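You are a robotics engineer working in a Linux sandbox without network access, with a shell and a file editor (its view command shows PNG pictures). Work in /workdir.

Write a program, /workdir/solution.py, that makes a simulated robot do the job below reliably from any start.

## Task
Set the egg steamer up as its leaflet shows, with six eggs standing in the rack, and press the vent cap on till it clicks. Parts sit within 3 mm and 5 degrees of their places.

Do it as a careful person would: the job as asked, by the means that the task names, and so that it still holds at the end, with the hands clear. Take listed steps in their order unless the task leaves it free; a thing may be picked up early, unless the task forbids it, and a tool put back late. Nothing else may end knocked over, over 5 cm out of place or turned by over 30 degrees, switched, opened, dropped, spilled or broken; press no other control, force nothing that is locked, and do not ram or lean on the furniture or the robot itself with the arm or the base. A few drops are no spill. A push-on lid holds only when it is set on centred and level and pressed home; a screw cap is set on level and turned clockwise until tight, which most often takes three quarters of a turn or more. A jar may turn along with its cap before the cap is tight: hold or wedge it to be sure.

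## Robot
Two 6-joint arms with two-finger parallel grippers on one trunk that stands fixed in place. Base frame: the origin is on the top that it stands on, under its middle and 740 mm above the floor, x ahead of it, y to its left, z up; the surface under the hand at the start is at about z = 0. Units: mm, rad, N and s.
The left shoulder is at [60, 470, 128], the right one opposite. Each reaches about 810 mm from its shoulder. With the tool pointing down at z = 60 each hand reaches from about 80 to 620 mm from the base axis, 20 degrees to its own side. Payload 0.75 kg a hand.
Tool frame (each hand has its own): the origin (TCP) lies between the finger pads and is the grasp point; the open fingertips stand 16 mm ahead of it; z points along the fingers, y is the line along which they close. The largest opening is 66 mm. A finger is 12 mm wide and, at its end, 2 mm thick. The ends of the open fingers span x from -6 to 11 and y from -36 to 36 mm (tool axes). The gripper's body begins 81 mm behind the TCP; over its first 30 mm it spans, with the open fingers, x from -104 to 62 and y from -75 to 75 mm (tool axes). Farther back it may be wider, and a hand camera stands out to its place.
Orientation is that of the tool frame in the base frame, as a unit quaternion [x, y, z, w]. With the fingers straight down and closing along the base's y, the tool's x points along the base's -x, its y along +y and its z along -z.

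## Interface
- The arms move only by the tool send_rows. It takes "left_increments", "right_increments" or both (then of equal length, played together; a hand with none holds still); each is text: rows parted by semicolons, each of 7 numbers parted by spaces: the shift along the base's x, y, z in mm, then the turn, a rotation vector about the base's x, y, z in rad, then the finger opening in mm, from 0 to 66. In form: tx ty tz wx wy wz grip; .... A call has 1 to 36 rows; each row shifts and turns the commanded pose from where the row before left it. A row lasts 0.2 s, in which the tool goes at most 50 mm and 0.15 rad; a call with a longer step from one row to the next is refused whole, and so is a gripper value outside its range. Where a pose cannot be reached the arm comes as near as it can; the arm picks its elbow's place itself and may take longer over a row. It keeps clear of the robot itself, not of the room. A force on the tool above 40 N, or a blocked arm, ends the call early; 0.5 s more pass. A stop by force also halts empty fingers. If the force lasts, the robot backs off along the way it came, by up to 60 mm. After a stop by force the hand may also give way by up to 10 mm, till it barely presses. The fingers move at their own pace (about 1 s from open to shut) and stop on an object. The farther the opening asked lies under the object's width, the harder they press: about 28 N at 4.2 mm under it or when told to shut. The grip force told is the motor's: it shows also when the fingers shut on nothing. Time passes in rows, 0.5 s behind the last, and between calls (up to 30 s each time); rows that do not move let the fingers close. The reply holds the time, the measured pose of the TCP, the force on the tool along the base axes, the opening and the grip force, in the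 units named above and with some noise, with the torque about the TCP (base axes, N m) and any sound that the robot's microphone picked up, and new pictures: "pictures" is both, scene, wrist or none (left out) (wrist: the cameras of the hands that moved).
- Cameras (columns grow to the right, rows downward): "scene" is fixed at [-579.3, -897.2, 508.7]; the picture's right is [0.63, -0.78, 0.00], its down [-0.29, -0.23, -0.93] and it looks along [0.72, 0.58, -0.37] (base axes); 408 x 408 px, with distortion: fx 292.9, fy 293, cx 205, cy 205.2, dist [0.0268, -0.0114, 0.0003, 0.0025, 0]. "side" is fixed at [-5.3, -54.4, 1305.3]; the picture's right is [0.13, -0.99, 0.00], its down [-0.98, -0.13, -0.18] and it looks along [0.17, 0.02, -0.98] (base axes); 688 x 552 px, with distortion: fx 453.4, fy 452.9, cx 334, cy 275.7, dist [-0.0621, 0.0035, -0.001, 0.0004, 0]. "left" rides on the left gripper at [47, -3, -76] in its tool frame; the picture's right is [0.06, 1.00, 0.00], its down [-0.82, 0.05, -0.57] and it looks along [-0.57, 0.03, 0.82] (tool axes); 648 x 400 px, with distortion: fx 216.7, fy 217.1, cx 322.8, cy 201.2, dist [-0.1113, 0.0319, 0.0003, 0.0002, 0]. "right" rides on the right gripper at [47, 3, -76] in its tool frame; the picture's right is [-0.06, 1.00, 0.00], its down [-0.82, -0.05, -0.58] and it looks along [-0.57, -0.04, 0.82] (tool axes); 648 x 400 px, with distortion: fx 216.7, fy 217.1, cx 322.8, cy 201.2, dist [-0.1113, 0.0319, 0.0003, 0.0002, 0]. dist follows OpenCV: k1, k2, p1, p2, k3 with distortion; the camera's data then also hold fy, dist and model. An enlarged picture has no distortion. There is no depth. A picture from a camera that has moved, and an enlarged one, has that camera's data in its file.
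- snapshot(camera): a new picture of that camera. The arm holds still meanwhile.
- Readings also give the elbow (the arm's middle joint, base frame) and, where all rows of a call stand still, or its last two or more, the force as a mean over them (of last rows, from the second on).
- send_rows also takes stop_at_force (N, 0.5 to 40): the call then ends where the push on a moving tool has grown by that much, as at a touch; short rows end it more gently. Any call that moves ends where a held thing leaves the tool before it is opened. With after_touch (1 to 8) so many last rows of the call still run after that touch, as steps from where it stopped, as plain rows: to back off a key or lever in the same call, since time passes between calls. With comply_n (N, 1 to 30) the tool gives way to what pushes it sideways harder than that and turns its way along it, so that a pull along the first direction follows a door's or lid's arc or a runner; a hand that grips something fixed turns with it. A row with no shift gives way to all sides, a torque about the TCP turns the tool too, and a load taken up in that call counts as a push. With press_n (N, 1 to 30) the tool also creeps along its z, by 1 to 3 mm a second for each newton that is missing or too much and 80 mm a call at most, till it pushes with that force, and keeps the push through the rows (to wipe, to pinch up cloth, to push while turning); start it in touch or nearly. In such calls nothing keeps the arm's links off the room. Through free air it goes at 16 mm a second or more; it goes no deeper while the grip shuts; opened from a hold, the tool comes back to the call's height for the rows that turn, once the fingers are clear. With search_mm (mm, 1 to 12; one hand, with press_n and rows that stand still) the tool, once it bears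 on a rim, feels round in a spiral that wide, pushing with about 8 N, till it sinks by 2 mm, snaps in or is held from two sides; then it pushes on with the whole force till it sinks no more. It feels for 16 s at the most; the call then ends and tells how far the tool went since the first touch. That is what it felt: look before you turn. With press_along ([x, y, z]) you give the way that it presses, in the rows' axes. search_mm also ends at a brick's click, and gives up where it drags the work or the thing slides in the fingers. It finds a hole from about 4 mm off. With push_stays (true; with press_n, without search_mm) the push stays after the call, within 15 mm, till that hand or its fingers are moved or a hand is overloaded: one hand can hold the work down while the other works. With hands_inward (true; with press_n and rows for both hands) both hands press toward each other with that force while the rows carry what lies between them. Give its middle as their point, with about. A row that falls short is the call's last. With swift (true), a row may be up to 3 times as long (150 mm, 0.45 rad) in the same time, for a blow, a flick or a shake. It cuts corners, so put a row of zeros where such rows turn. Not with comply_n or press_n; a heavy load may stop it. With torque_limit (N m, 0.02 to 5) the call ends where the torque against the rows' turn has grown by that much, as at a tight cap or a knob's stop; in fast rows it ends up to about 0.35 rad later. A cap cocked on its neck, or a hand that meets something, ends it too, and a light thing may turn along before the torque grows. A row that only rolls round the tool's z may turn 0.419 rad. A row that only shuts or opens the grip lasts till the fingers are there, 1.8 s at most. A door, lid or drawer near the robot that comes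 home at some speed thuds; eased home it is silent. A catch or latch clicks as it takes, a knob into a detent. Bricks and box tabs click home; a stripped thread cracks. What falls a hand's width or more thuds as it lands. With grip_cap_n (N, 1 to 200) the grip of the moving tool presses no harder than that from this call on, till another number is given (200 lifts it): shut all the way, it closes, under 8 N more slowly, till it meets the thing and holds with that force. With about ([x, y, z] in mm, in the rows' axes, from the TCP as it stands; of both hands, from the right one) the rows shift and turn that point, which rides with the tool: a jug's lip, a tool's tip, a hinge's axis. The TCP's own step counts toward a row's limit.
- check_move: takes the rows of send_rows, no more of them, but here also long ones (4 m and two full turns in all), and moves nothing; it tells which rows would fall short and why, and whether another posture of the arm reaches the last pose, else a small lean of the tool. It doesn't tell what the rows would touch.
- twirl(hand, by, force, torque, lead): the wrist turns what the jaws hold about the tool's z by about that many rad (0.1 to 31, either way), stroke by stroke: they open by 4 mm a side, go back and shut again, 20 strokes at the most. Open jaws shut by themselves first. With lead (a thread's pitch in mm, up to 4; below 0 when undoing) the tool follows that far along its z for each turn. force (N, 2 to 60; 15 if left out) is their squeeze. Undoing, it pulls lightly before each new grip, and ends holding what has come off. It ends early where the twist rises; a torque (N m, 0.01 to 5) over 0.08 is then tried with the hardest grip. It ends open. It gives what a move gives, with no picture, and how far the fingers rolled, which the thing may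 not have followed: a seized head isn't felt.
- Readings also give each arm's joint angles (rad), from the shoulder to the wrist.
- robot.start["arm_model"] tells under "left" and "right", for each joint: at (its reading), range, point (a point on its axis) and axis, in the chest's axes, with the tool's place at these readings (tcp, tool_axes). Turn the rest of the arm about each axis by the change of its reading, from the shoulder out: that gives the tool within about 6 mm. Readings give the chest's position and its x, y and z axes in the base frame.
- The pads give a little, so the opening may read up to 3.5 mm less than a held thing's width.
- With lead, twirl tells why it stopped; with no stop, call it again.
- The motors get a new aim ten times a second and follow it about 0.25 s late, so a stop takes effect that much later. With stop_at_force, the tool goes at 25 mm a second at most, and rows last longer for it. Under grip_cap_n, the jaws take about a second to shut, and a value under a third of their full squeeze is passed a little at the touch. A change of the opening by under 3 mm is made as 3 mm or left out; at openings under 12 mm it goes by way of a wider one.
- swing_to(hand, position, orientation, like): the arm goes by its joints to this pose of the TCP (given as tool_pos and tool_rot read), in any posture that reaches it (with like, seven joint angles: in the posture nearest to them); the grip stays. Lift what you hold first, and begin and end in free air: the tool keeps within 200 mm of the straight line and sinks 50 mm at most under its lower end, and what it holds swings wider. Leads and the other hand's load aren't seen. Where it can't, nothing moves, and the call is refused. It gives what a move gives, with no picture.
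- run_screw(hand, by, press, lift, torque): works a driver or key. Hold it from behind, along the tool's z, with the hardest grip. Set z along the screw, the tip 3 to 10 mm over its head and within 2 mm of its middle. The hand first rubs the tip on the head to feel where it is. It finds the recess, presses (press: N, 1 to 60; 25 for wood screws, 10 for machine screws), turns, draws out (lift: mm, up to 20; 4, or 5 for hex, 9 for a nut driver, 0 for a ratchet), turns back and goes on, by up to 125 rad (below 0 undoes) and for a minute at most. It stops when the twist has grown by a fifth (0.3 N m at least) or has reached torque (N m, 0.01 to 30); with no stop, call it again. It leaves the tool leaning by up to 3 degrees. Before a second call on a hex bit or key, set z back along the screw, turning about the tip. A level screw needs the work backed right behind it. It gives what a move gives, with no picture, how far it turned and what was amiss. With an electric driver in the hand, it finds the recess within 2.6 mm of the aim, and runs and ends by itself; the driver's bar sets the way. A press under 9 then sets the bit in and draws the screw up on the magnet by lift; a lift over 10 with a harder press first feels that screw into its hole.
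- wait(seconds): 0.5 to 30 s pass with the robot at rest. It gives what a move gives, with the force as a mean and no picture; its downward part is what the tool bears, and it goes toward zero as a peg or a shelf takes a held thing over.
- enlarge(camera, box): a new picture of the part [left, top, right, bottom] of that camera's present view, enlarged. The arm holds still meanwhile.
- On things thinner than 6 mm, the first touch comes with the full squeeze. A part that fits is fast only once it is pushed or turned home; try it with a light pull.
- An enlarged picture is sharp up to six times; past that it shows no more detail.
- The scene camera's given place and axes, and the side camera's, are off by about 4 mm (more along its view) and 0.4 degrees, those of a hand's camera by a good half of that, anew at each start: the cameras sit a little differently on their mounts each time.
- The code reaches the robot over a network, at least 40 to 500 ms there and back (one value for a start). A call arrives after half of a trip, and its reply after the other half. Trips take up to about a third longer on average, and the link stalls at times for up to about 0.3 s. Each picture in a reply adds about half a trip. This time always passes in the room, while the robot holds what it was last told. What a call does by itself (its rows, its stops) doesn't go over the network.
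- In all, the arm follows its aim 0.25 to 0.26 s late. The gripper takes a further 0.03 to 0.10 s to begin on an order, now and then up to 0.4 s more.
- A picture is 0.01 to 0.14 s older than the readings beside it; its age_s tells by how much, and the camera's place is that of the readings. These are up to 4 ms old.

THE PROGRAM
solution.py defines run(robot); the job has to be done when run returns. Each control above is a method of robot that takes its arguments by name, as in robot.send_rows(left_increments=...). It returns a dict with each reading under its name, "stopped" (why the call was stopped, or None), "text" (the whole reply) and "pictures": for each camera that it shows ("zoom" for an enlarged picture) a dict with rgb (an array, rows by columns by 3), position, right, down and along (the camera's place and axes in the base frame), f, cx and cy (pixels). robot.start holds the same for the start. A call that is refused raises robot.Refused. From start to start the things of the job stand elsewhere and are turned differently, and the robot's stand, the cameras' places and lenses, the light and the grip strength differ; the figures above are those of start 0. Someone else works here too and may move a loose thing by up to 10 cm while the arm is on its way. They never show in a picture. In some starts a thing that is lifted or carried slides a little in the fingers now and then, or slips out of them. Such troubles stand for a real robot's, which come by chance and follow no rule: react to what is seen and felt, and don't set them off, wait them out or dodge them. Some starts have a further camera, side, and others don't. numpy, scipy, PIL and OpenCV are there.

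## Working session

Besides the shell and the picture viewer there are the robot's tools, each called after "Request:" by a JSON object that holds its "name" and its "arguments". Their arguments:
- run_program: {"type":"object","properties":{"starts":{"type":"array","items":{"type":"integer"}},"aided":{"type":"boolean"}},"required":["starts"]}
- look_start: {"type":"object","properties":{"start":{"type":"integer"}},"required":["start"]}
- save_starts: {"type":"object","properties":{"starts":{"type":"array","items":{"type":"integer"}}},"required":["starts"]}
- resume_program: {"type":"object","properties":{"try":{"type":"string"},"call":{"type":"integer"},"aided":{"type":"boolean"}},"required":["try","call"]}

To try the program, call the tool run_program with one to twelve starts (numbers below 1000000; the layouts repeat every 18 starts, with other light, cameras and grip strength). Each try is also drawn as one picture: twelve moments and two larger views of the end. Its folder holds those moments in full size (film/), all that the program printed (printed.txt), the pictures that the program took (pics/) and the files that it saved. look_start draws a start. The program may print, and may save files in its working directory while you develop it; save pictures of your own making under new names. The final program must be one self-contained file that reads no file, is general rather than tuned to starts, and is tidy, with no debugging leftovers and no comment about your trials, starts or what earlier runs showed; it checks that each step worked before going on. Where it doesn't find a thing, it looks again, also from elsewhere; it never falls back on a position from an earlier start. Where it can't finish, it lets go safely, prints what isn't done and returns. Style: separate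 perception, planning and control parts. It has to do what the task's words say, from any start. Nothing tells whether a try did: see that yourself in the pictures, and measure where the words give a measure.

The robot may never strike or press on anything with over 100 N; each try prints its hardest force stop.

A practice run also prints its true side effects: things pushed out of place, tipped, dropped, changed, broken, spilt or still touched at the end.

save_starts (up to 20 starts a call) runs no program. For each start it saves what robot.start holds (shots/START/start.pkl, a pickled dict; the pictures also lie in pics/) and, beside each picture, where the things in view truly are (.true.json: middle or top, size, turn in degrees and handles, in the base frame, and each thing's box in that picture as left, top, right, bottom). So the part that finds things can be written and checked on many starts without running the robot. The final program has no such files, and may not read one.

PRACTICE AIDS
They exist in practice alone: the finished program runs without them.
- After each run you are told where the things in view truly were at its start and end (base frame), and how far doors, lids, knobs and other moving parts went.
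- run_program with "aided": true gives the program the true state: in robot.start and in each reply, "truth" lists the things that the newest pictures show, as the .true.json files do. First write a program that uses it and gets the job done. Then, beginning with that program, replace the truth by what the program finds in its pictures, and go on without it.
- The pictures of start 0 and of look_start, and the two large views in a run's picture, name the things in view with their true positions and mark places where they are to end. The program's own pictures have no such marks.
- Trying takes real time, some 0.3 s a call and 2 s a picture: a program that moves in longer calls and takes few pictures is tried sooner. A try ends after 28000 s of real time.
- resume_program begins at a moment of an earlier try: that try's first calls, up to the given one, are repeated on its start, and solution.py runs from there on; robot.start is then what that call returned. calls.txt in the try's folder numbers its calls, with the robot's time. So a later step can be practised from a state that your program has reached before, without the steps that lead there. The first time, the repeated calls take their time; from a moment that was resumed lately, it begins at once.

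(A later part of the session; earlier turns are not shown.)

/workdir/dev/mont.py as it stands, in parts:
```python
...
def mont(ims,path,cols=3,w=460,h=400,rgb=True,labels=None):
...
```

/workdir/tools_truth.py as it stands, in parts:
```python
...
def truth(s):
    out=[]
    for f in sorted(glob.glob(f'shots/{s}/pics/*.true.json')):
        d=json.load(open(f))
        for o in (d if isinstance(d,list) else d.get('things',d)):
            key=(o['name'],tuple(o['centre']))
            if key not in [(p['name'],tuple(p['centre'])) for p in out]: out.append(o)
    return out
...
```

View /workdir/tmp/a.png

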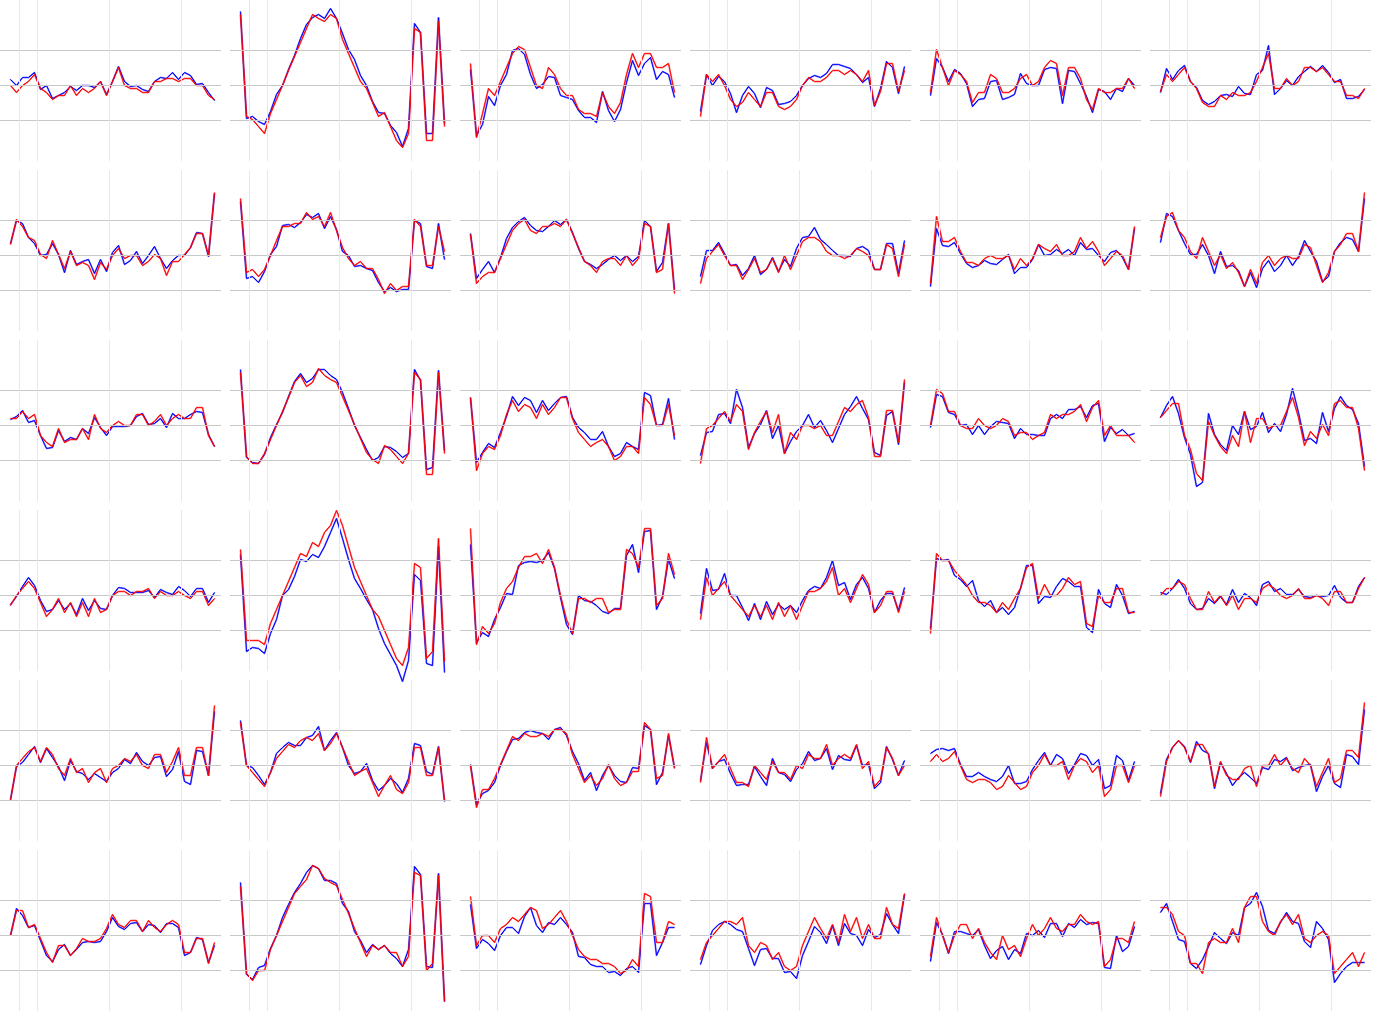

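View /workdir/tmp/b.png

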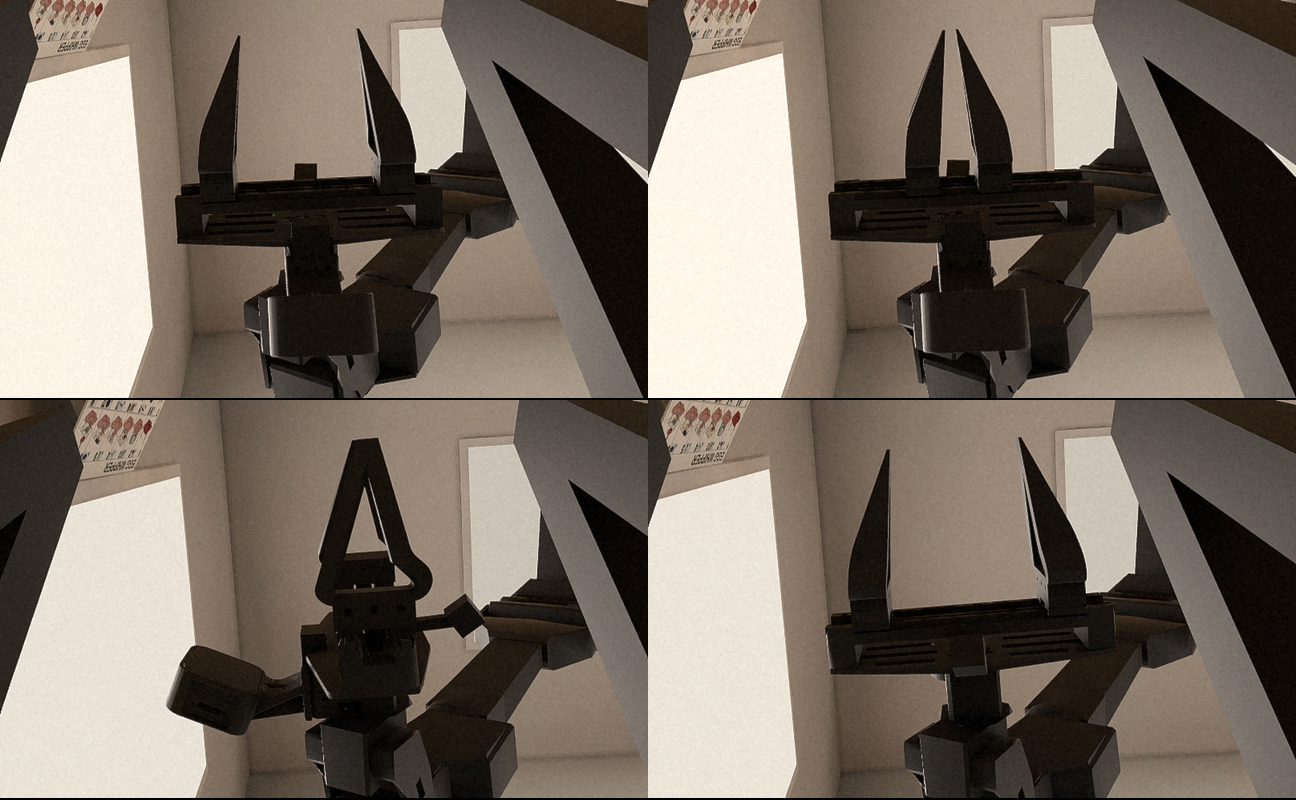

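```bash
cd /workdir; ls; ls dev tmp runs; cat dev/lib0.py
```

```text
dev
pics
runs
shots
solution.py
start0
tmp
tools_truth.py
dev:
__pycache__
fit0.py
lib0.py
mont.py

runs:
002_start0
004_start1
005_start1
006_start10
006_start2
007_start12
007_start3
008_start3
009_start3

tmp:
a.png
a_clear_collar.png
a_egg_rack.png
a_steamer_base.png
a_steamer_lid.png
a_upper_tier.png
a_water_dish.png
b.png
c_clear collar.png
c_egg rack.png
c_steamer base.png
c_steamer lid.png
c_upper tier.png
c_water dish.png
clear collar.pkl
egg rack.pkl
err_007_start12.pkl
err_007_start3.pkl
m0.png
m1.png
m2.png
o1
o2
scenes1.png
scenes2.png
sides0.png
sides1.png
sides2.png
steamer base.pkl
steamer lid.pkl
t1.py
t2.py
t3.py
t4.py
t5.py
t6.py
t7.py
t8.py
upper tier.pkl
water dish.pkl
import numpy as np, pickle, cv2
from scipy.spatial.transform import Rotation as Rot
def pose(R=None,p=(0,0,0)):
    T=np.eye(4)
    if R is not None: T[:3,:3]=R
    T[:3,3]=p; return T
def inv(T):
    R=T[:3,:3].T; return pose(R,-R@T[:3,3])
def rv(v): return cv2.Rodrigues(np.asarray(v,float))[0]
def lg(R): return Rot.from_matrix(R).as_rotvec()
def rz(a): return rv([0,0,a])
DOWN=np.diag([-1.,1,-1])
def down(yaw,tilt=0.):
    return rz(yaw)@rv([0,-tilt,0])@DOWN
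def app(T,P): return np.asarray(P)@T[:3,:3].T+T[:3,3]
class Kin:
    def __init__(s,start,hand):
        m=start['arm_model'][hand]; c=np.array(start['chest position'])
        s.idx=[0,1,3,4,5,6]
        s.at=np.array(m['at'])[s.idx]; s.rng=np.array(m['range'])[s.idx]
        s.pt=np.array(m['point'])[s.idx]+np.round(c); s.ax=np.array(m['axis'])[s.idx]; s.ax/=np.linalg.norm(s.ax,axis=1)[:,None]
        s.T0=pose(Rot.from_matrix(np.array(m['tool_axes']).T).as_matrix(),np.array(m['tcp'])+np.round(c))
    def fk(s,q,jac=False):
        T=np.eye(4); A=[];P=[]
        for i in range(6):
            A.append(T[:3,:3]@s.ax[i]);P.append(app(T,s.pt[i]))
            R=rv(s.ax[i]*(q[i]-s.at[i])); T=T@pose(R,s.pt[i]-R@s.pt[i])
        T=T@s.T0
        if not jac: return T
        A=np.array(A);P=np.array(P)
        return T,np.vstack([np.cross(A,T[:3,3]-P).T,A.T])
    def ik(s,T,q):
        q=np.array(q,float)
        for _ in range(60):
            F,J=s.fk(q,True); e=np.r_[T[:3,3]-F[:3,3],200*lg(T[:3,:3]@F[:3,:3].T)]
            if np.abs(e).max()<.01: return q
            J=J.copy();J[3:]*=200
            d=np.linalg.solve(J.T@J+10*np.eye(6),J.T@e); q+=d*min(1,.4/np.abs(d).max())
        return None
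class Arm:
    def __init__(s,robot,hand):
        s.r=robot;s.h=hand;s.kin=Kin(robot.start,hand) if 'arm_model' in robot.start else None
        s.grip=66;s.read(robot.start);s.cmd=s.T.copy()
    def read(s,r):
        h=s.h;s.last=r;s.T=pose(Rot.from_quat(r[h+'_tool_rot']).as_matrix(),r[h+'_tool_pos'])
        s.q=np.array(r[h+'_joint angles'])[[0,1,3,4,5,6]];s.F=np.array(r[h+'_contact_force']);s.w=r[h+'_width'];s.tq=np.array(r[h+'_torque'])
    def rows(s,T,step=35,rot=.13):
        d=T[:3,3]-s.cmd[:3,3];w=lg(T[:3,:3]@s.cmd[:3,:3].T)
        n=int(max(1,np.ceil(np.linalg.norm(d)/step),np.ceil(np.linalg.norm(w)/rot)))
        s.cmd=T.copy()
        return [np.r_[d/n,w/n,s.grip]]*n
    def send(s,rows,**k):
        for i in range(0,len(rows),36):
            r=s.r.send_rows(**{s.h+'_increments':';'.join(' '.join('%.5f'%v for v in x) for x in rows[i:i+36])},**k);s.read(r)
            if r['stopped']: print('STOP',r['stopped']);break
        return r
    def go(s,*Ts,step=35,**k):
        rows=[]
        for T in Ts: rows+=s.rows(T,step)
        return s.send(rows,**k)
    def turn_to(s,p,yaw,tilt=0,**k):
        """go with the wrist roll kept in range"""
        T=pose(down(yaw,tilt),p)
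        sh=s.kin.pt[1]
        def az(p): return np.arctan2(p[1]-sh[1],p[0]-sh[0])
        wrap=lambda a:(a+np.pi)%(2*np.pi)-np.pi
        y0=np.arctan2(-s.cmd[1,0],-s.cmd[0,0]); y0=np.arctan2(-s.cmd[0,1],s.cmd[1,1])
        t0=lg(rz(-y0)@s.cmd[:3,:3]@DOWN)[1]*-1
        p0=s.cmd[:3,3].copy();r0=wrap(y0-az(p0));r1=wrap(yaw-az(p))
        ra0=np.hypot(*(p0-sh)[:2]);ra1=np.hypot(*(np.array(p)-sh)[:2])
        Ts=[]
        for u in np.linspace(0,1,7)[1:]:
            a=az(p0)+(az(p)-az(p0))*u;ra=ra0+(ra1-ra0)*u
            Ts.append(pose(down(a+r0+(r1-r0)*u,t0+(tilt-t0)*u),[sh[0]+ra*np.cos(a),sh[1]+ra*np.sin(a),p0[2]+(p[2]-p0[2])*u]))
        return s.go(*Ts,**k)
class Cam:
    def __init__(s,d):
        s.rgb=d['rgb'];s.f=np.array([d['f'],d.get('fy',d['f'])]);s.c=np.array([d['cx'],d['cy']]);s.dist=np.array(d.get('dist',[0]*5),float)
        s.T=pose(Rot.from_matrix(np.array([d['right'],d['down'],d['along']]).T).as_matrix(),d['position'])
    def pc(s,P):
        z=np.maximum(P[...,2],1e-3);x=P[...,0]/z;y=P[...,1]/z;r=x*x+y*y;k1,k2,p1,p2,k3=s.dist
        g=1+r*(k1+r*(k2+r*k3))
        return np.stack([x*g+2*p1*x*y+p2*(r+2*x*x),y*g+p1*(r+2*y*y)+2*p2*x*y],-1)*s.f+s.c
    def proj(s,P): return s.pc(app(inv(s.T),P))
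    def ray(s,uv):
        uv=np.asarray(uv,float).reshape(-1,1,2);K=np.array([[s.f[0],0,s.c[0]],[0,s.f[1],s.c[1]],[0,0,1]])
        n=cv2.undistortPointsIter(uv,K,s.dist,None,None,(3,30,1e-6)).reshape(-1,2)
        return np.c_[n,np.ones(len(n))]@s.T[:3,:3].T
    def hit(s,uv,z):
        r=s.ray(uv);return s.T[:3,3]+r*((z-s.T[2,3])/r[:,2])[:,None]
def box_of(cam,P,m=10):
    uv=cam.proj(P);h,w=cam.rgb.shape[:2]
    a=np.maximum(uv.min(0)-m,0);b=np.minimum(uv.max(0)+m,[w,h]);return [int(a[0]),int(a[1]),int(b[0]),int(b[1])]
def corners(o):
    s=np.array(o['size'])/2
    return np.array([[x,y,z] for x in(-1,1) for y in(-1,1) for z in(-1,1)])*s@rz(np.radians(o['yaw'])).T+o['centre']
```

```bash
cd /workdir; cat dev/fit0.py; cat dev/mont.py; cat tools_truth.py; cat solution.py
```

```text
from lib0 import *
from scipy.ndimage import map_coordinates
def rrect(a,b,r,z,step=3.):
    """points, tangents, outward normals of a rounded rectangle with half sizes a,b"""
    P=[];N=[]
    for k,(sx,sy) in enumerate(((1,1),(-1,1),(-1,-1),(1,-1))):
        n=max(3,int(r*np.pi/2/step)); t=k*np.pi/2+(np.arange(n)+.5)/n*np.pi/2
        nn=np.c_[np.cos(t),np.sin(t)]; c=np.array([sx*(a-r),sy*(b-r)]); P.append(c+r*nn);N.append(nn)
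        e=np.array([np.cos((k+1)*np.pi/2),np.sin((k+1)*np.pi/2)]); L=2*((a-r) if k%2==0 else (b-r))
        n=int(L/step)
        if n:
            u=(np.arange(n)+.5)/n*L; P.append(c+r*e+u[:,None]*np.array([-e[1],e[0]])); N.append(np.tile(e,(n,1)))
    P=np.vstack(P);N=np.vstack(N)
    return np.c_[P,np.full(len(P),z)],np.c_[-N[:,1],N[:,0],np.zeros(len(P))]
def circ(R,z,c=(0,0),step=2.):
    P,T=rrect(R,R,R,z,step);P[:,:2]+=c;return P,T
def cat(*cs): return np.vstack([c[0] for c in cs]),np.vstack([c[1] for c in cs])
def grads(cam,s):
    if not hasattr(cam,'g'): cam.g={}
    if s not in cam.g:
        im=np.sqrt(cam.rgb.astype(np.float32)+8)*16; im=cv2.GaussianBlur(im,(0,0),s)
        cam.g[s]=np.dstack([cv2.Sobel(im,-1,1,0)/8*s,cv2.Sobel(im,-1,0,1)/8*s])
    return cam.g[s]
def samp(G,uv):
    sh=uv.shape[:-1]; m=uv.reshape(-1,2).astype(np.float32); n=len(m); W=1000; pad=(-n)%W
    m=np.vstack([m,np.zeros((pad,2),np.float32)]).reshape(-1,W,2)
    o=np.concatenate([cv2.remap(G[...,i:i+3],m,None,cv2.INTER_LINEAR) for i in range(0,G.shape[2],3)],-1)
    return o.reshape(-1,o.shape[-1])[:n].reshape(*sh,-1)
def pn(cam,Tco,P,Tn):
    Pc=app(Tco,P);uv=cam.pc(Pc);t=cam.pc(app(Tco,P+Tn*.3))-uv;t/=np.linalg.norm(t,axis=-1,keepdims=True)+1e-9
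    return Pc,uv,np.stack([-t[...,1],t[...,0]],-1)
def resp(cam,uv,n,s):
    g=samp(grads(cam,s),uv);gn=g[...,:3]*n[...,:1]+g[...,3:]*n[...,1:];gt=g[...,:3]*n[...,1:]-g[...,3:]*n[...,:1]
    return np.maximum(np.linalg.norm(gn,axis=-1)-np.linalg.norm(gt,axis=-1),0)
def score(cam,Tco,M,s):
    Pc,uv,n=pn(cam,Tco,*M);r=resp(cam,uv,n,s);return np.mean(r/(r+3))
def meas(cam,Tco,M,R,s=1.):
    Pc,uv,n=pn(cam,Tco,*M);o=np.arange(-R,R+.01,.5)
    r=resp(cam,uv[:,None]+o[None,:,None]*n[:,None],n[:,None],s)
    pk=np.zeros_like(r);pk[:,1:-1]=np.where((r[:,1:-1]>=r[:,:-2])&(r[:,1:-1]>r[:,2:]),r[:,1:-1],0)
    w=pk/(pk+3)*np.exp(-.5*(o/(R*.5))**2);k=np.clip(w.argmax(1),1,len(o)-2);i=np.arange(len(k))
    a,b,c=r[i,k-1],r[i,k],r[i,k+1];d=o[k]+.25*(a-c)/np.minimum(a-2*b+c,-1e-6)
    return Pc,uv,n,np.clip(d,-R,R),(pk/(pk+3))[i,k]
def refine(cam,Tco,M,Rs=(8,6,4,3,3,2,2,2),s=1.):
    for R in Rs:
      for _ in range(2):
        Pc,uv,n,d,w=meas(cam,Tco,M,R,s);c=Tco[:3,3]
        J=np.stack([((cam.pc(Pc+e*.01)-uv)*n).sum(1)/.01 for e in np.eye(3)],1);J=np.c_[J,np.cross(Pc-c,J)]
        x=np.zeros(6)
        for _ in range(4):
            W=w/(1+((d-J@x)/(R*.25))**2);x=np.linalg.solve((J.T*W)@J+np.diag([1e-3]*3+[50]*3),(J.T*W)@d)
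        Tco=pose(rv(x[3:])@Tco[:3,:3],c+x[:3])
    return Tco
def coarse(cam,Tco,M,rng=40):
    best=(-1,None);c=Tco[:3,3]
    Pc,uv,n=pn(cam,Tco,*M);k=slice(None,None,3);o=np.arange(-rng,rng+1,2.);O=np.stack(np.meshgrid(o,o),-1).reshape(-1,2)
    for yaw in(-.06,-.03,0,.03,.06):
      for sc in(.96,1,1.04):
        T=Tco@pose(rz(yaw));T[:3,3]*=sc;Pc,uv,n=pn(cam,T,*M)
        r=resp(cam,uv[k][None]+O[:,None],n[k][None],2.);r=(r/(r+3)).mean(1);j=r.argmax()
        if r[j]>best[0]:
            u0=cam.pc(T[:3,3]);a=np.r_[(u0-cam.c)/cam.f,1];b=np.r_[(u0+O[j]-cam.c)/cam.f,1];a/=np.linalg.norm(a);b/=np.linalg.norm(b)
            best=(r[j],pose(rv(np.cross(a,b)))@T)
    return best[1]
def draw(cam,Tco,M,k=2,im=None,col=(255,0,0)):
    if im is None: im=cv2.resize(cam.rgb,None,fx=k,fy=k,interpolation=cv2.INTER_CUBIC)
    for u in cam.pc(app(Tco,M[0])):
        if np.abs(u).max()<5000: cv2.circle(im,tuple(int(v) for v in np.round(((u+.5)*k-.5)*16)),12,col,-1,cv2.LINE_AA,4)
    return im
def T_of(o): return pose(rz(np.radians(o['yaw'])),[*o['centre'][:2],o['foot_top_z'][0]])
def rectify(cam,T,z,a,b,k=4):
    X,Y=np.meshgrid(np.arange(-a*k,a*k)/k,np.arange(-b*k,b*k)/k);uv=cam.pc(app(T,np.stack([X,Y,X*0+z],-1)))
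    return cv2.remap(cam.rgb,uv.astype(np.float32),None,cv2.INTER_CUBIC)
import cv2,numpy as np
def mont(ims,path,cols=3,w=460,h=400,rgb=True,labels=None):
    out=[]
    for i,im in enumerate(ims):
        s=min(w/im.shape[1],h/im.shape[0]); x=cv2.resize(im,None,fx=s,fy=s,interpolation=cv2.INTER_AREA if s<1 else cv2.INTER_CUBIC)
        if x.ndim==2: x=np.dstack([x]*3)
        c=np.zeros((h,w,3),np.uint8); c[:x.shape[0],:x.shape[1]]=x[:h,:w,::-1] if rgb else x[:h,:w]
        if labels: cv2.putText(c,str(labels[i]),(4,16),0,.55,(0,0,0),3);cv2.putText(c,str(labels[i]),(4,16),0,.55,(0,255,255),1)
        out.append(c)
    while len(out)%cols: out.append(np.zeros((h,w,3),np.uint8))
    cv2.imwrite(path,np.vstack([np.hstack(out[i:i+cols]) for i in range(0,len(out),cols)]))
import json,glob,pickle,numpy as np
def truth(s):
    out=[]
    for f in sorted(glob.glob(f'shots/{s}/pics/*.true.json')):
        d=json.load(open(f))
        for o in (d if isinstance(d,list) else d.get('things',d)):
            key=(o['name'],tuple(o['centre']))
            if key not in [(p['name'],tuple(p['centre'])) for p in out]: out.append(o)
    return out
if __name__=='__main__':
    print(open('shots/0/pics/000_left.true.json').read()[:1000])
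    for s in range(18):
        st=pickle.load(open(f'shots/{s}/start.pkl','rb'))
        print('---',s,list(st['pictures']),st['left_tool_pos'],st['right_tool_pos'],st['chest position'])
        for o in sorted(truth(s),key=lambda o:o['name']):
            print('  ',o['name'],[int(v) for v in o['centre']],[int(v) for v in o['size']],int(o['yaw']),o['tilt'] or '',end=';')
        print()
import sys; sys.path.insert(0,'/workdir/dev')
from lib0 import *
np.set_printoptions(suppress=True,linewidth=200,precision=1)
def run(robot):
    A={h:Arm(robot,h) for h in('left','right')};log=[]
    A['left'].turn_to([300,600,300],0.3)
    for h,s in(('right',-1),('left',1)):
      a=A[h];K=a.kin
      for p,yaw,tilt in(([250,0,150],-s*1.2,0),([240,s*420,200],0,0),([420,s*230,120],-s*.5,.4)):
        a.turn_to(p,yaw,tilt);c=K.ik(a.cmd,a.q);c0=c.copy()
        def go(dc,n=1,tag=''):
            nonlocal c
            c=c+dc;T=K.fk(c);rows=a.rows(T,step=min(45,max(.01,np.linalg.norm(T[:3,3]-a.cmd[:3,3])/n+.001)));a.send(rows);q=K.ik(a.T,a.q)
            log.append((h,p,c.copy(),q,a.q,a.F,a.tq,tag))
        sg=np.array([1,-1,-1,1,1,1.])
        go(-.04*sg,3,'big-');go(.04*sg,3,'big+')
        for k in range(3): go(.002*sg,1,'+')
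        for k in range(12): go(-.004*sg,1,'-')
        for k in range(12): go(.004*sg,1,'+')
        go(-.03*sg,1,'fast-');go(0*sg,1,'0');go(.06*sg,8,'slow+');go(0*sg,1,'0');go(-.06*sg,8,'slow-');go(.06*sg,1,'fast+')
      a.turn_to([300,s*600,300],s*.3)
    # finger views
    L,R=A['left'],A['right']
    L.turn_to([300,130,250],-np.pi/2,0);R.turn_to([330,-150,230],np.pi/2+0,1.1)
    P=[]
    def shot(tag):
        r=R.send([np.r_[np.zeros(6),R.grip]],pictures='wrist');cam=Cam(r['pictures']['right'])
        pts=app(L.T,np.array([[x,y,z] for x in(-110,70) for y in(-80,80) for z in(-130,20)]))
        z=robot.enlarge(camera='right',box=box_of(cam,pts,5));P.append((tag,z['pictures']['zoom'],L.T.copy(),L.w,r['pictures']['right'],R.T.copy()))
    shot('a');L.grip=5;L.send([np.r_[np.zeros(6),5]]);shot('b');L.grip=66;L.turn_to([300,130,250],0,0);shot('c');L.turn_to([300,130,250],np.pi/2,0);shot('d')
    pickle.dump((log,P),open('log.pkl','wb'))
```

View /workdir/start0/pics/000_side.png

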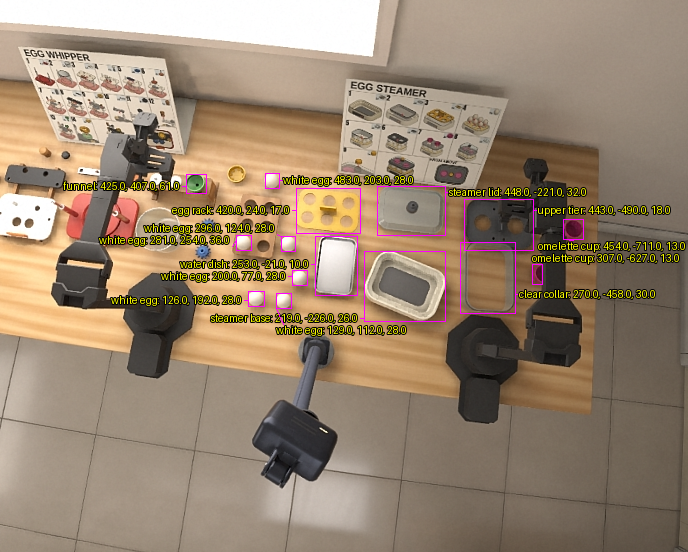

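```bash
cd /workdir; python3 -c "
from tools_truth import *
for o in sorted(truth(3),key=lambda o:o['name']): print(o)
st=pickle.load(open('shots/3/start.pkl','rb'))
print({k:v for k,v in st.items() if k not in('pictures','text')})
for k,v in st['pictures'].items(): print(k,{a:b for a,b in v.items() if a!='rgb'})
"; cat tmp/t7.py; ls runs/007_start3 runs/007_start3/pics | head -80
```

```text
{'name': 'clear collar', 'centre': [248.0, -240.0, 30.0], 'size': [199.0, 139.0, 60.0], 'yaw': 74.0, 'tilt': 0, 'foot_top_z': [0.0, 60.0], 'box': [-62, -35, 103, 99]}
{'name': 'egg rack', 'centre': [446.0, 257.0, 17.0], 'size': [186.0, 126.0, 34.0], 'yaw': -91.0, 'tilt': 0, 'foot_top_z': [0.0, 34.0], 'box': [324, 136, 438, 207]}
{'name': 'omelette cup', 'centre': [107.0, -337.0, 13.0], 'size': [56.0, 56.0, 26.0], 'yaw': 95.0, 'tilt': 0, 'foot_top_z': [0.0, 26.0]}
{'name': 'omelette cup', 'centre': [313.0, -444.0, 13.0], 'size': [56.0, 56.0, 26.0], 'yaw': 70.0, 'tilt': 0, 'foot_top_z': [0.0, 26.0]}
{'name': 'steamer base', 'centre': [283.0, 0.0, 26.0], 'size': [214.0, 158.0, 51.0], 'yaw': -90.0, 'tilt': 0, 'foot_top_z': [0.0, 51.0], 'box': [67, -8, 292, 132]}
{'name': 'steamer leaflet', 'centre': [639.0, 0.0, 133.0], 'size': [420.0, 193.0, 265.0], 'yaw': -90.0, 'tilt': 0, 'foot_top_z': [0.0, 265.0], 'box': [113, 210, 349, 402]}
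{'name': 'steamer lid', 'centre': [455.0, 0.0, 32.0], 'size': [194.0, 134.0, 63.0], 'yaw': -90.0, 'tilt': 0, 'foot_top_z': [0.0, 63.0], 'box': [160, 129, 287, 212]}
{'name': 'upper tier', 'centre': [434.0, -246.0, 18.0], 'size': [203.0, 143.0, 35.0], 'yaw': -89.0, 'tilt': 0, 'foot_top_z': [0.0, 35.0], 'box': [-27, 103, 150, 177]}
{'name': 'vent cap', 'centre': [300.0, -523.0, 8.0], 'size': [30.0, 30.0, 16.0], 'yaw': -33.0, 'tilt': 0, 'foot_top_z': [0.0, 16.0]}
{'name': 'water dish', 'centre': [260.0, 190.0, 10.0], 'size': [169.0, 109.0, 19.0], 'yaw': 178.0, 'tilt': 0, 'foot_top_z': [0.0, 19.0], 'box': [309, -5, 421, 118]}
{'name': 'white egg', 'centre': [295.0, 464.0, 36.0], 'size': [43.0, 43.0, 56.0], 'yaw': 2.0, 'tilt': 0, 'foot_top_z': [8.0, 64.0], 'box': [529, 81, 585, 117]}
{'name': 'white egg', 'centre': [354.0, 466.0, 36.0], 'size': [43.0, 43.0, 56.0], 'yaw': 2.0, 'tilt': 0, 'foot_top_z': [8.0, 64.0], 'box': [509, 126, 551, 158]}
{'name': 'white egg', 'centre': [529.0, 426.0, 28.0], 'size': [43.0, 43.0, 56.0], 'yaw': -26.0, 'tilt': 0, 'foot_top_z': [0.0, 56.0], 'box': [444, 214, 469, 238]}
{'name': 'white egg', 'centre': [279.0, 294.0, 28.0], 'size': [43.0, 43.0, 56.0], 'yaw': 87.0, 'tilt': 0, 'foot_top_z': [0.0, 56.0], 'box': [418, 51, 460, 91]}
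{'name': 'white egg', 'centre': [105.0, 274.0, 28.0], 'size': [43.0, 43.0, 56.0], 'yaw': -37.0, 'tilt': 0, 'foot_top_z': [0.0, 56.0]}
{'name': 'white egg', 'centre': [201.0, 298.0, 28.0], 'size': [43.0, 43.0, 56.0], 'yaw': -159.0, 'tilt': 0, 'foot_top_z': [0.0, 56.0], 'box': [443, -2, 487, 18]}
{'stopped': None, 't': 0.0, 'left_tool_pos': [319.0, 151.5, 251.1], 'left_tool_rot': [0.002, 1.0, 0.006, -0.005], 'left_contact_force': [0.2, 0.4, 0.0], 'left_torque': [-0.02, -0.04, 0.01], 'left_width': 65.9, 'left_grasp_force': 0.0, 'left_joint angles': [0.888, 0.195, 0.0, 1.243, 0.0, 1.721, 0.883], 'left_elbow': [132.9, 379.9, 411.0], 'right_tool_pos': [340.3, -94.9, 223.1], 'right_tool_rot': [-0.002, 1.0, -0.006, -0.004], 'right_contact_force': [-0.8, -0.6, -0.6], 'right_torque': [0.02, 0.05, -0.03], 'right_width': 65.9, 'right_grasp_force': 0.1, 'right_joint angles': [0.93, 0.41, 0.0, 1.014, 0.0, 1.733, 0.925], 'right_elbow': [163.9, -330.2, 378.9], 'chest position': [0.0, -0.0, 128.0], 'chest axes': [[1.0, 0.0004, 0.0], [-0.0004, 1.0, 0.0], [0.0, 0.0, 1.0]], 'arm_model': {'left': {'at': [0.88802, 0.19495, 0.0, 1.24215, 0.00087, 1.72055, 0.88366], 'range': [[-3.05433, 3.05433], [-1.81514, 1.22173], [0.0, 0.0], [0.03491, 3.10669], [-3.05433, 3.05433], [-1.8326, 2.19911], [-3.05433, 3.05433]], 'point': [[60.0, 470.0, -48.0], [60.0, 470.0, 0.0], [60.0, 470.0, 0.0], [133.5, 379.6, 282.8], [258.6, 225.8, 309.5], [321.1, 148.9, 322.9], [320.0, 150.2, 218.1]], 'axis': [[0.0, 0.0, -1.0], [0.7759, 0.6309, 0.0], [0.0, 0.0, 0.0], [0.7759, 0.6309, 0.0], [-0.6252, 0.7689, -0.1334], [0.776, 0.6308, -0.0008], [0.0107, -0.0118, 0.9999]], 'slides': [False, False, False, False, False, False, False], 'tcp': [319.0, 151.3, 123.1], 'tool_axes': [[-0.9999, 0.0038, 0.0099], [0.0039, 0.9999, 0.0118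], [-0.0099, 0.0118, -0.9999]]}, 'right': {'at': [0.92956, 0.4105, 0.0, 1.01439, -0.0007, 1.73241, 0.9252], 'range': [[-3.05433, 3.05433], [-1.81514, 1.22173], [0.0, 0.0], [0.03491, 3.10669], [-3.05433, 3.05433], [-1.8326, 2.19911], [-3.05433, 3.05433]], 'point': [[60.0, -470.0, -48.0], [60.0, -470.0, 0.0], [60.0, -470.0, 0.0], [164.3, -330.3, 251.3], [282.6, -171.7, 280.4], [341.8, -92.5, 295.0], [340.9, -93.8, 190.2]], 'axis': [[0.0, 0.0, 1.0], [-0.8014, 0.5982, 0.0], [0.0, 0.0, 0.0], [-0.8014, 0.5982, 0.0], [0.5918, 0.7928, 0.1454], [-0.8013, 0.5983, -0.0008], [-0.0088, -0.0131, -0.9999]], 'slides': [False, False, False, False, False, False, False], 'tcp': [340.1, -95.1, 95.2], 'tool_axes': [[-1.0, -0.0034, 0.0081], [-0.0035, 0.9999, -0.0131], [-0.008, -0.0131, -0.9999]]}}}
scene {'position': array([-497. , 1440.1,  732. ]), 'right': array([-0.8621, -0.5068,  0.    ]), 'down': array([-0.1796,  0.3055, -0.9351]), 'along': array([ 0.4739, -0.8061, -0.3544]), 'f': 545.2, 'cx': 205.0, 'cy': 205.2, 'fy': 545.4, 'dist': array([ 0.0268, -0.0114,  0.0003,  0.0025,  0.    ]), 'model': 'radial', 'age_s': 0.109}
right {'position': array([293.7, -90.4, 299.3]), 'right': array([ 0.0576,  0.9982, -0.0132]), 'down': array([ 0.8217, -0.0398,  0.5686]), 'along': array([ 0.567 , -0.0436, -0.8226]), 'f': 216.7, 'cx': 322.8, 'cy': 201.2, 'fy': 217.1, 'dist': array([-0.1113,  0.0319,  0.0003,  0.0002,  0.    ]), 'model': 'radial', 'age_s': 0.048}
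left {'position': array([272.4, 147.4, 326.8]), 'right': array([-0.0544,  0.9984,  0.0127]), 'down': array([0.8229, 0.0376, 0.5669]), 'along': array([ 0.5656,  0.0414, -0.8236]), 'f': 216.7, 'cx': 322.8, 'cy': 201.2, 'fy': 217.1, 'dist': array([-0.1113,  0.0319,  0.0003,  0.0002,  0.    ]), 'model': 'radial', 'age_s': 0.023}
side {'position': array([  54. ,   21.4, 1158.5]), 'right': array([-0.0474, -0.9989,  0.    ]), 'down': array([-0.9748,  0.0463, -0.2184]), 'along': array([ 0.2181, -0.0104, -0.9759]), 'f': 509.5, 'cx': 334.0, 'cy': 275.7, 'fy': 508.9, 'dist': array([-0.0621,  0.0035, -0.001 ,  0.0004,  0.    ]), 'model': 'radial', 'age_s': 0.069}
import sys;sys.path.insert(0,'dev')
from fit0 import *
np.set_printoptions(suppress=True,linewidth=200,precision=1)
for run in('007_start12','007_start3'):
  out,am=pickle.load(open(f'tmp/err_{run}.pkl','rb'))
  for h in('left','right'):
    K=Kin(dict(arm_model=am,**{'chest position':[0,0,128]}),h)
    D=[l for l in out if l['cam']==h];prev=None;R=[];E=[]
    for l in D:
        q=K.ik(l['T'],l['q']);c=K.ik(l['cmd'],q);F=K.fk(l['q']);E.append(np.r_[F[:3,3]-l['T'][:3,3],1000*(q-l['q'])])
        T,J=K.fk(q,True);tau=J[:3].T@l['F']/1000+J[3:].T@l['tq']
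        if prev is not None: R.append(np.r_[1000*(c-q),1000*(q-prev),tau])
        prev=q
    R=np.array(R);print(run,h,'fk err',np.std(E,0),np.mean(E,0))
    for j in range(6):
        p=R[R[:,6+j]>6];m=R[R[:,6+j]<-6]
        print(j,'+',np.percentile(p[:,j],[15,50,85]),'-',np.percentile(m[:,j],[15,50,85]),'tau %.2f %.2f'%(np.median(p[:,12+j]),np.median(m[:,12+j])),'corr %.2f'%np.corrcoef(R[:,j],R[:,12+j])[0,1],'slope %.1f'%np.polyfit(R[:,12+j],R[:,j],1)[0])
runs/007_start3:
calls.txt
film
film.png
log.pkl
pics
printed.txt
solution.py

runs/007_start3/pics:
000_left.json
000_left.png
000_right.json
000_right.png
000_scene.json
000_scene.png
000_side.json
000_side.png
006_zoom.json
006_zoom.png
009_zoom.json
009_zoom.png
011_zoom.json
011_zoom.png
013_zoom.json
013_zoom.png
016_zoom.json
016_zoom.png
018_zoom.json
018_zoom.png
020_zoom.json
020_zoom.png
022_zoom.json
022_zoom.png
025_zoom.json
025_zoom.png
027_zoom.json
027_zoom.png
029_zoom.json
029_zoom.png
031_zoom.json
031_zoom.png
034_zoom.json
034_zoom.png
036_zoom.json
036_zoom.png
038_zoom.json
038_zoom.png
040_zoom.json
040_zoom.png
043_zoom.json
043_zoom.png
045_zoom.json
045_zoom.png
047_zoom.json
047_zoom.png
051_zoom.json
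051_zoom.png
055_zoom.json
055_zoom.png
059_zoom.json
059_zoom.png
063_zoom.json
063_zoom.png
066_zoom.json
066_zoom.png
070_zoom.json
070_zoom.png
073_zoom.json
073_zoom.png
077_zoom.json
077_zoom.png
081_zoom.json
081_zoom.png
085_zoom.json
085_zoom.png
088_zoom.json
088_zoom.png
092_zoom.json
092_zoom.png
```

```bash
cd /workdir; cat tmp/t6.py; cat > tmp/v1.py <<'E'
import sys;sys.path.insert(0,'dev')
from fit0 import *;from mont import *
L=pickle.load(open('runs/005_start1/log.pkl','rb'))
print(len(L),[ (l['name'],l['cam']) for l in L])
seen={}
ims=[];lab=[]
for l in L:
    k=l['name']
    if seen.get(k,0)<2: ims.append(l['zoom']['rgb']);lab.append(k+' '+l['cam'])
    seen[k]=seen.get(k,0)+1
mont(ims[:20],'tmp/m0.png',4,460,300,labels=lab)
E
python3 tmp/v1.py
```

```text
import sys;sys.path.insert(0,'dev')
from fit0 import *
from scipy.optimize import least_squares
np.set_printoptions(suppress=True,linewidth=200,precision=2)
def X(v): return pose(rv(v[3:]),v[:3])
for run in('007_start12','007_start3'):
  out,am=pickle.load(open(f'tmp/err_{run}.pkl','rb'))
  for h in('left','right'):
    K=Kin(dict(arm_model=am,**{'chest position':[0,0,128]}),h)
    D=[l for l in out if l['cam']==h and l['sc']>.72]
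    D=[l for i,l in enumerate(D) if l['tag']=='look' or i%4==0]
    names=sorted({l['name'] for l in D})
    for l in D:
        q=K.ik(l['T'],l['q']);l['qq']=q;T,J=K.fk(q,True)
        # gravity torque proxies
        a2=q[1]+.196;a3=q[1]+q[2]
        w=T[:3,3]-T[:3,2]*110
        l['g']=np.array([np.cross(J[3:,i],-np.cross(J[3:,i],np.cross(J[:3,i],J[3:,i]))*0)[2] for i in range(6)])
        Jw=J[:3]+np.cross(J[3:].T,w-T[:3,3]).T
        l['g']=-Jw[2]/400; l['g'][1]+=.5*np.sin(a2)
    for mode in ('dq+cam','dq+cam+g','dq+cam+g+geo'):
        def res(x,raw=False):
            r=[]
            for l in D:
                dq=x[:6].copy()
                if '+g' in mode: dq[[1,2,3,4]]+=x[12:16]*l['g'][[1,2,3,4]]
                T=K.fk(l['qq']+dq)
                if 'geo' in mode: T=X(x[16:22])@T
                Tc=T@X(x[6:12])@inv(l['T'])@l['Tcam'];k=22+3*names.index(l['name'])
                To=l['To']@pose(rz(x[k+2]),[x[k],x[k+1],0]);E=Tc@l['Tco']
                r.append(np.r_[(E[:3,3]-To[:3,3]),np.degrees(lg(E[:3,:3]@To[:3,:3].T))])
            r=np.array(r)
            if raw: return r
            sg=np.r_[[.06]*6,[8]*3,[.01]*3,[.02]*4,[5]*3,[.01]*3,[.4,.4,.006]*len(names)]
            return np.r_[(r/[.5,.5,.7,.25,.25,.1]).ravel(),x/sg]
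        s=least_squares(res,np.zeros(22+3*len(names)),loss='soft_l1');x=s.x;r=res(x,True)
        print(run,h,mode,len(D),'rms',np.sqrt((r**2).mean(0)),'med',np.median(abs(r),0));print('    dq',np.degrees(x[:6]),'cam',x[6:9],np.degrees(x[9:12]),'g',np.degrees(x[12:16]),'geo',x[16:19],np.degrees(x[19:22]))
37 [('steamer base', 'side'), ('water dish', 'side'), ('egg rack', 'side'), ('clear collar', 'side'), ('upper tier', 'side'), ('omelette cup', 'side'), ('steamer lid', 'side'), ('white egg', 'side'), ('vent cap', 'side'), ('steamer base', 'left'), ('steamer base', 'left'), ('steamer base', 'left'), ('water dish', 'left'), ('water dish', 'left'), ('water dish', 'left'), ('egg rack', 'left'), ('egg rack', 'left'), ('egg rack', 'left'), ('white egg', 'left'), ('white egg', 'left'), ('white egg', 'left'), ('steamer base', 'right'), ('steamer base', 'right'), ('steamer base', 'right'), ('steamer lid', 'right'), ('upper tier', 'right'), ('upper tier', 'right'), ('upper tier', 'right'), ('clear collar', 'right'), ('clear collar', 'right'), ('clear collar', 'right'), ('omelette cup', 'right'), ('omelette cup', 'right'), ('omelette cup', 'right'), ('vent cap', 'right'), ('vent cap', 'right'), ('vent cap', 'right')]
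```

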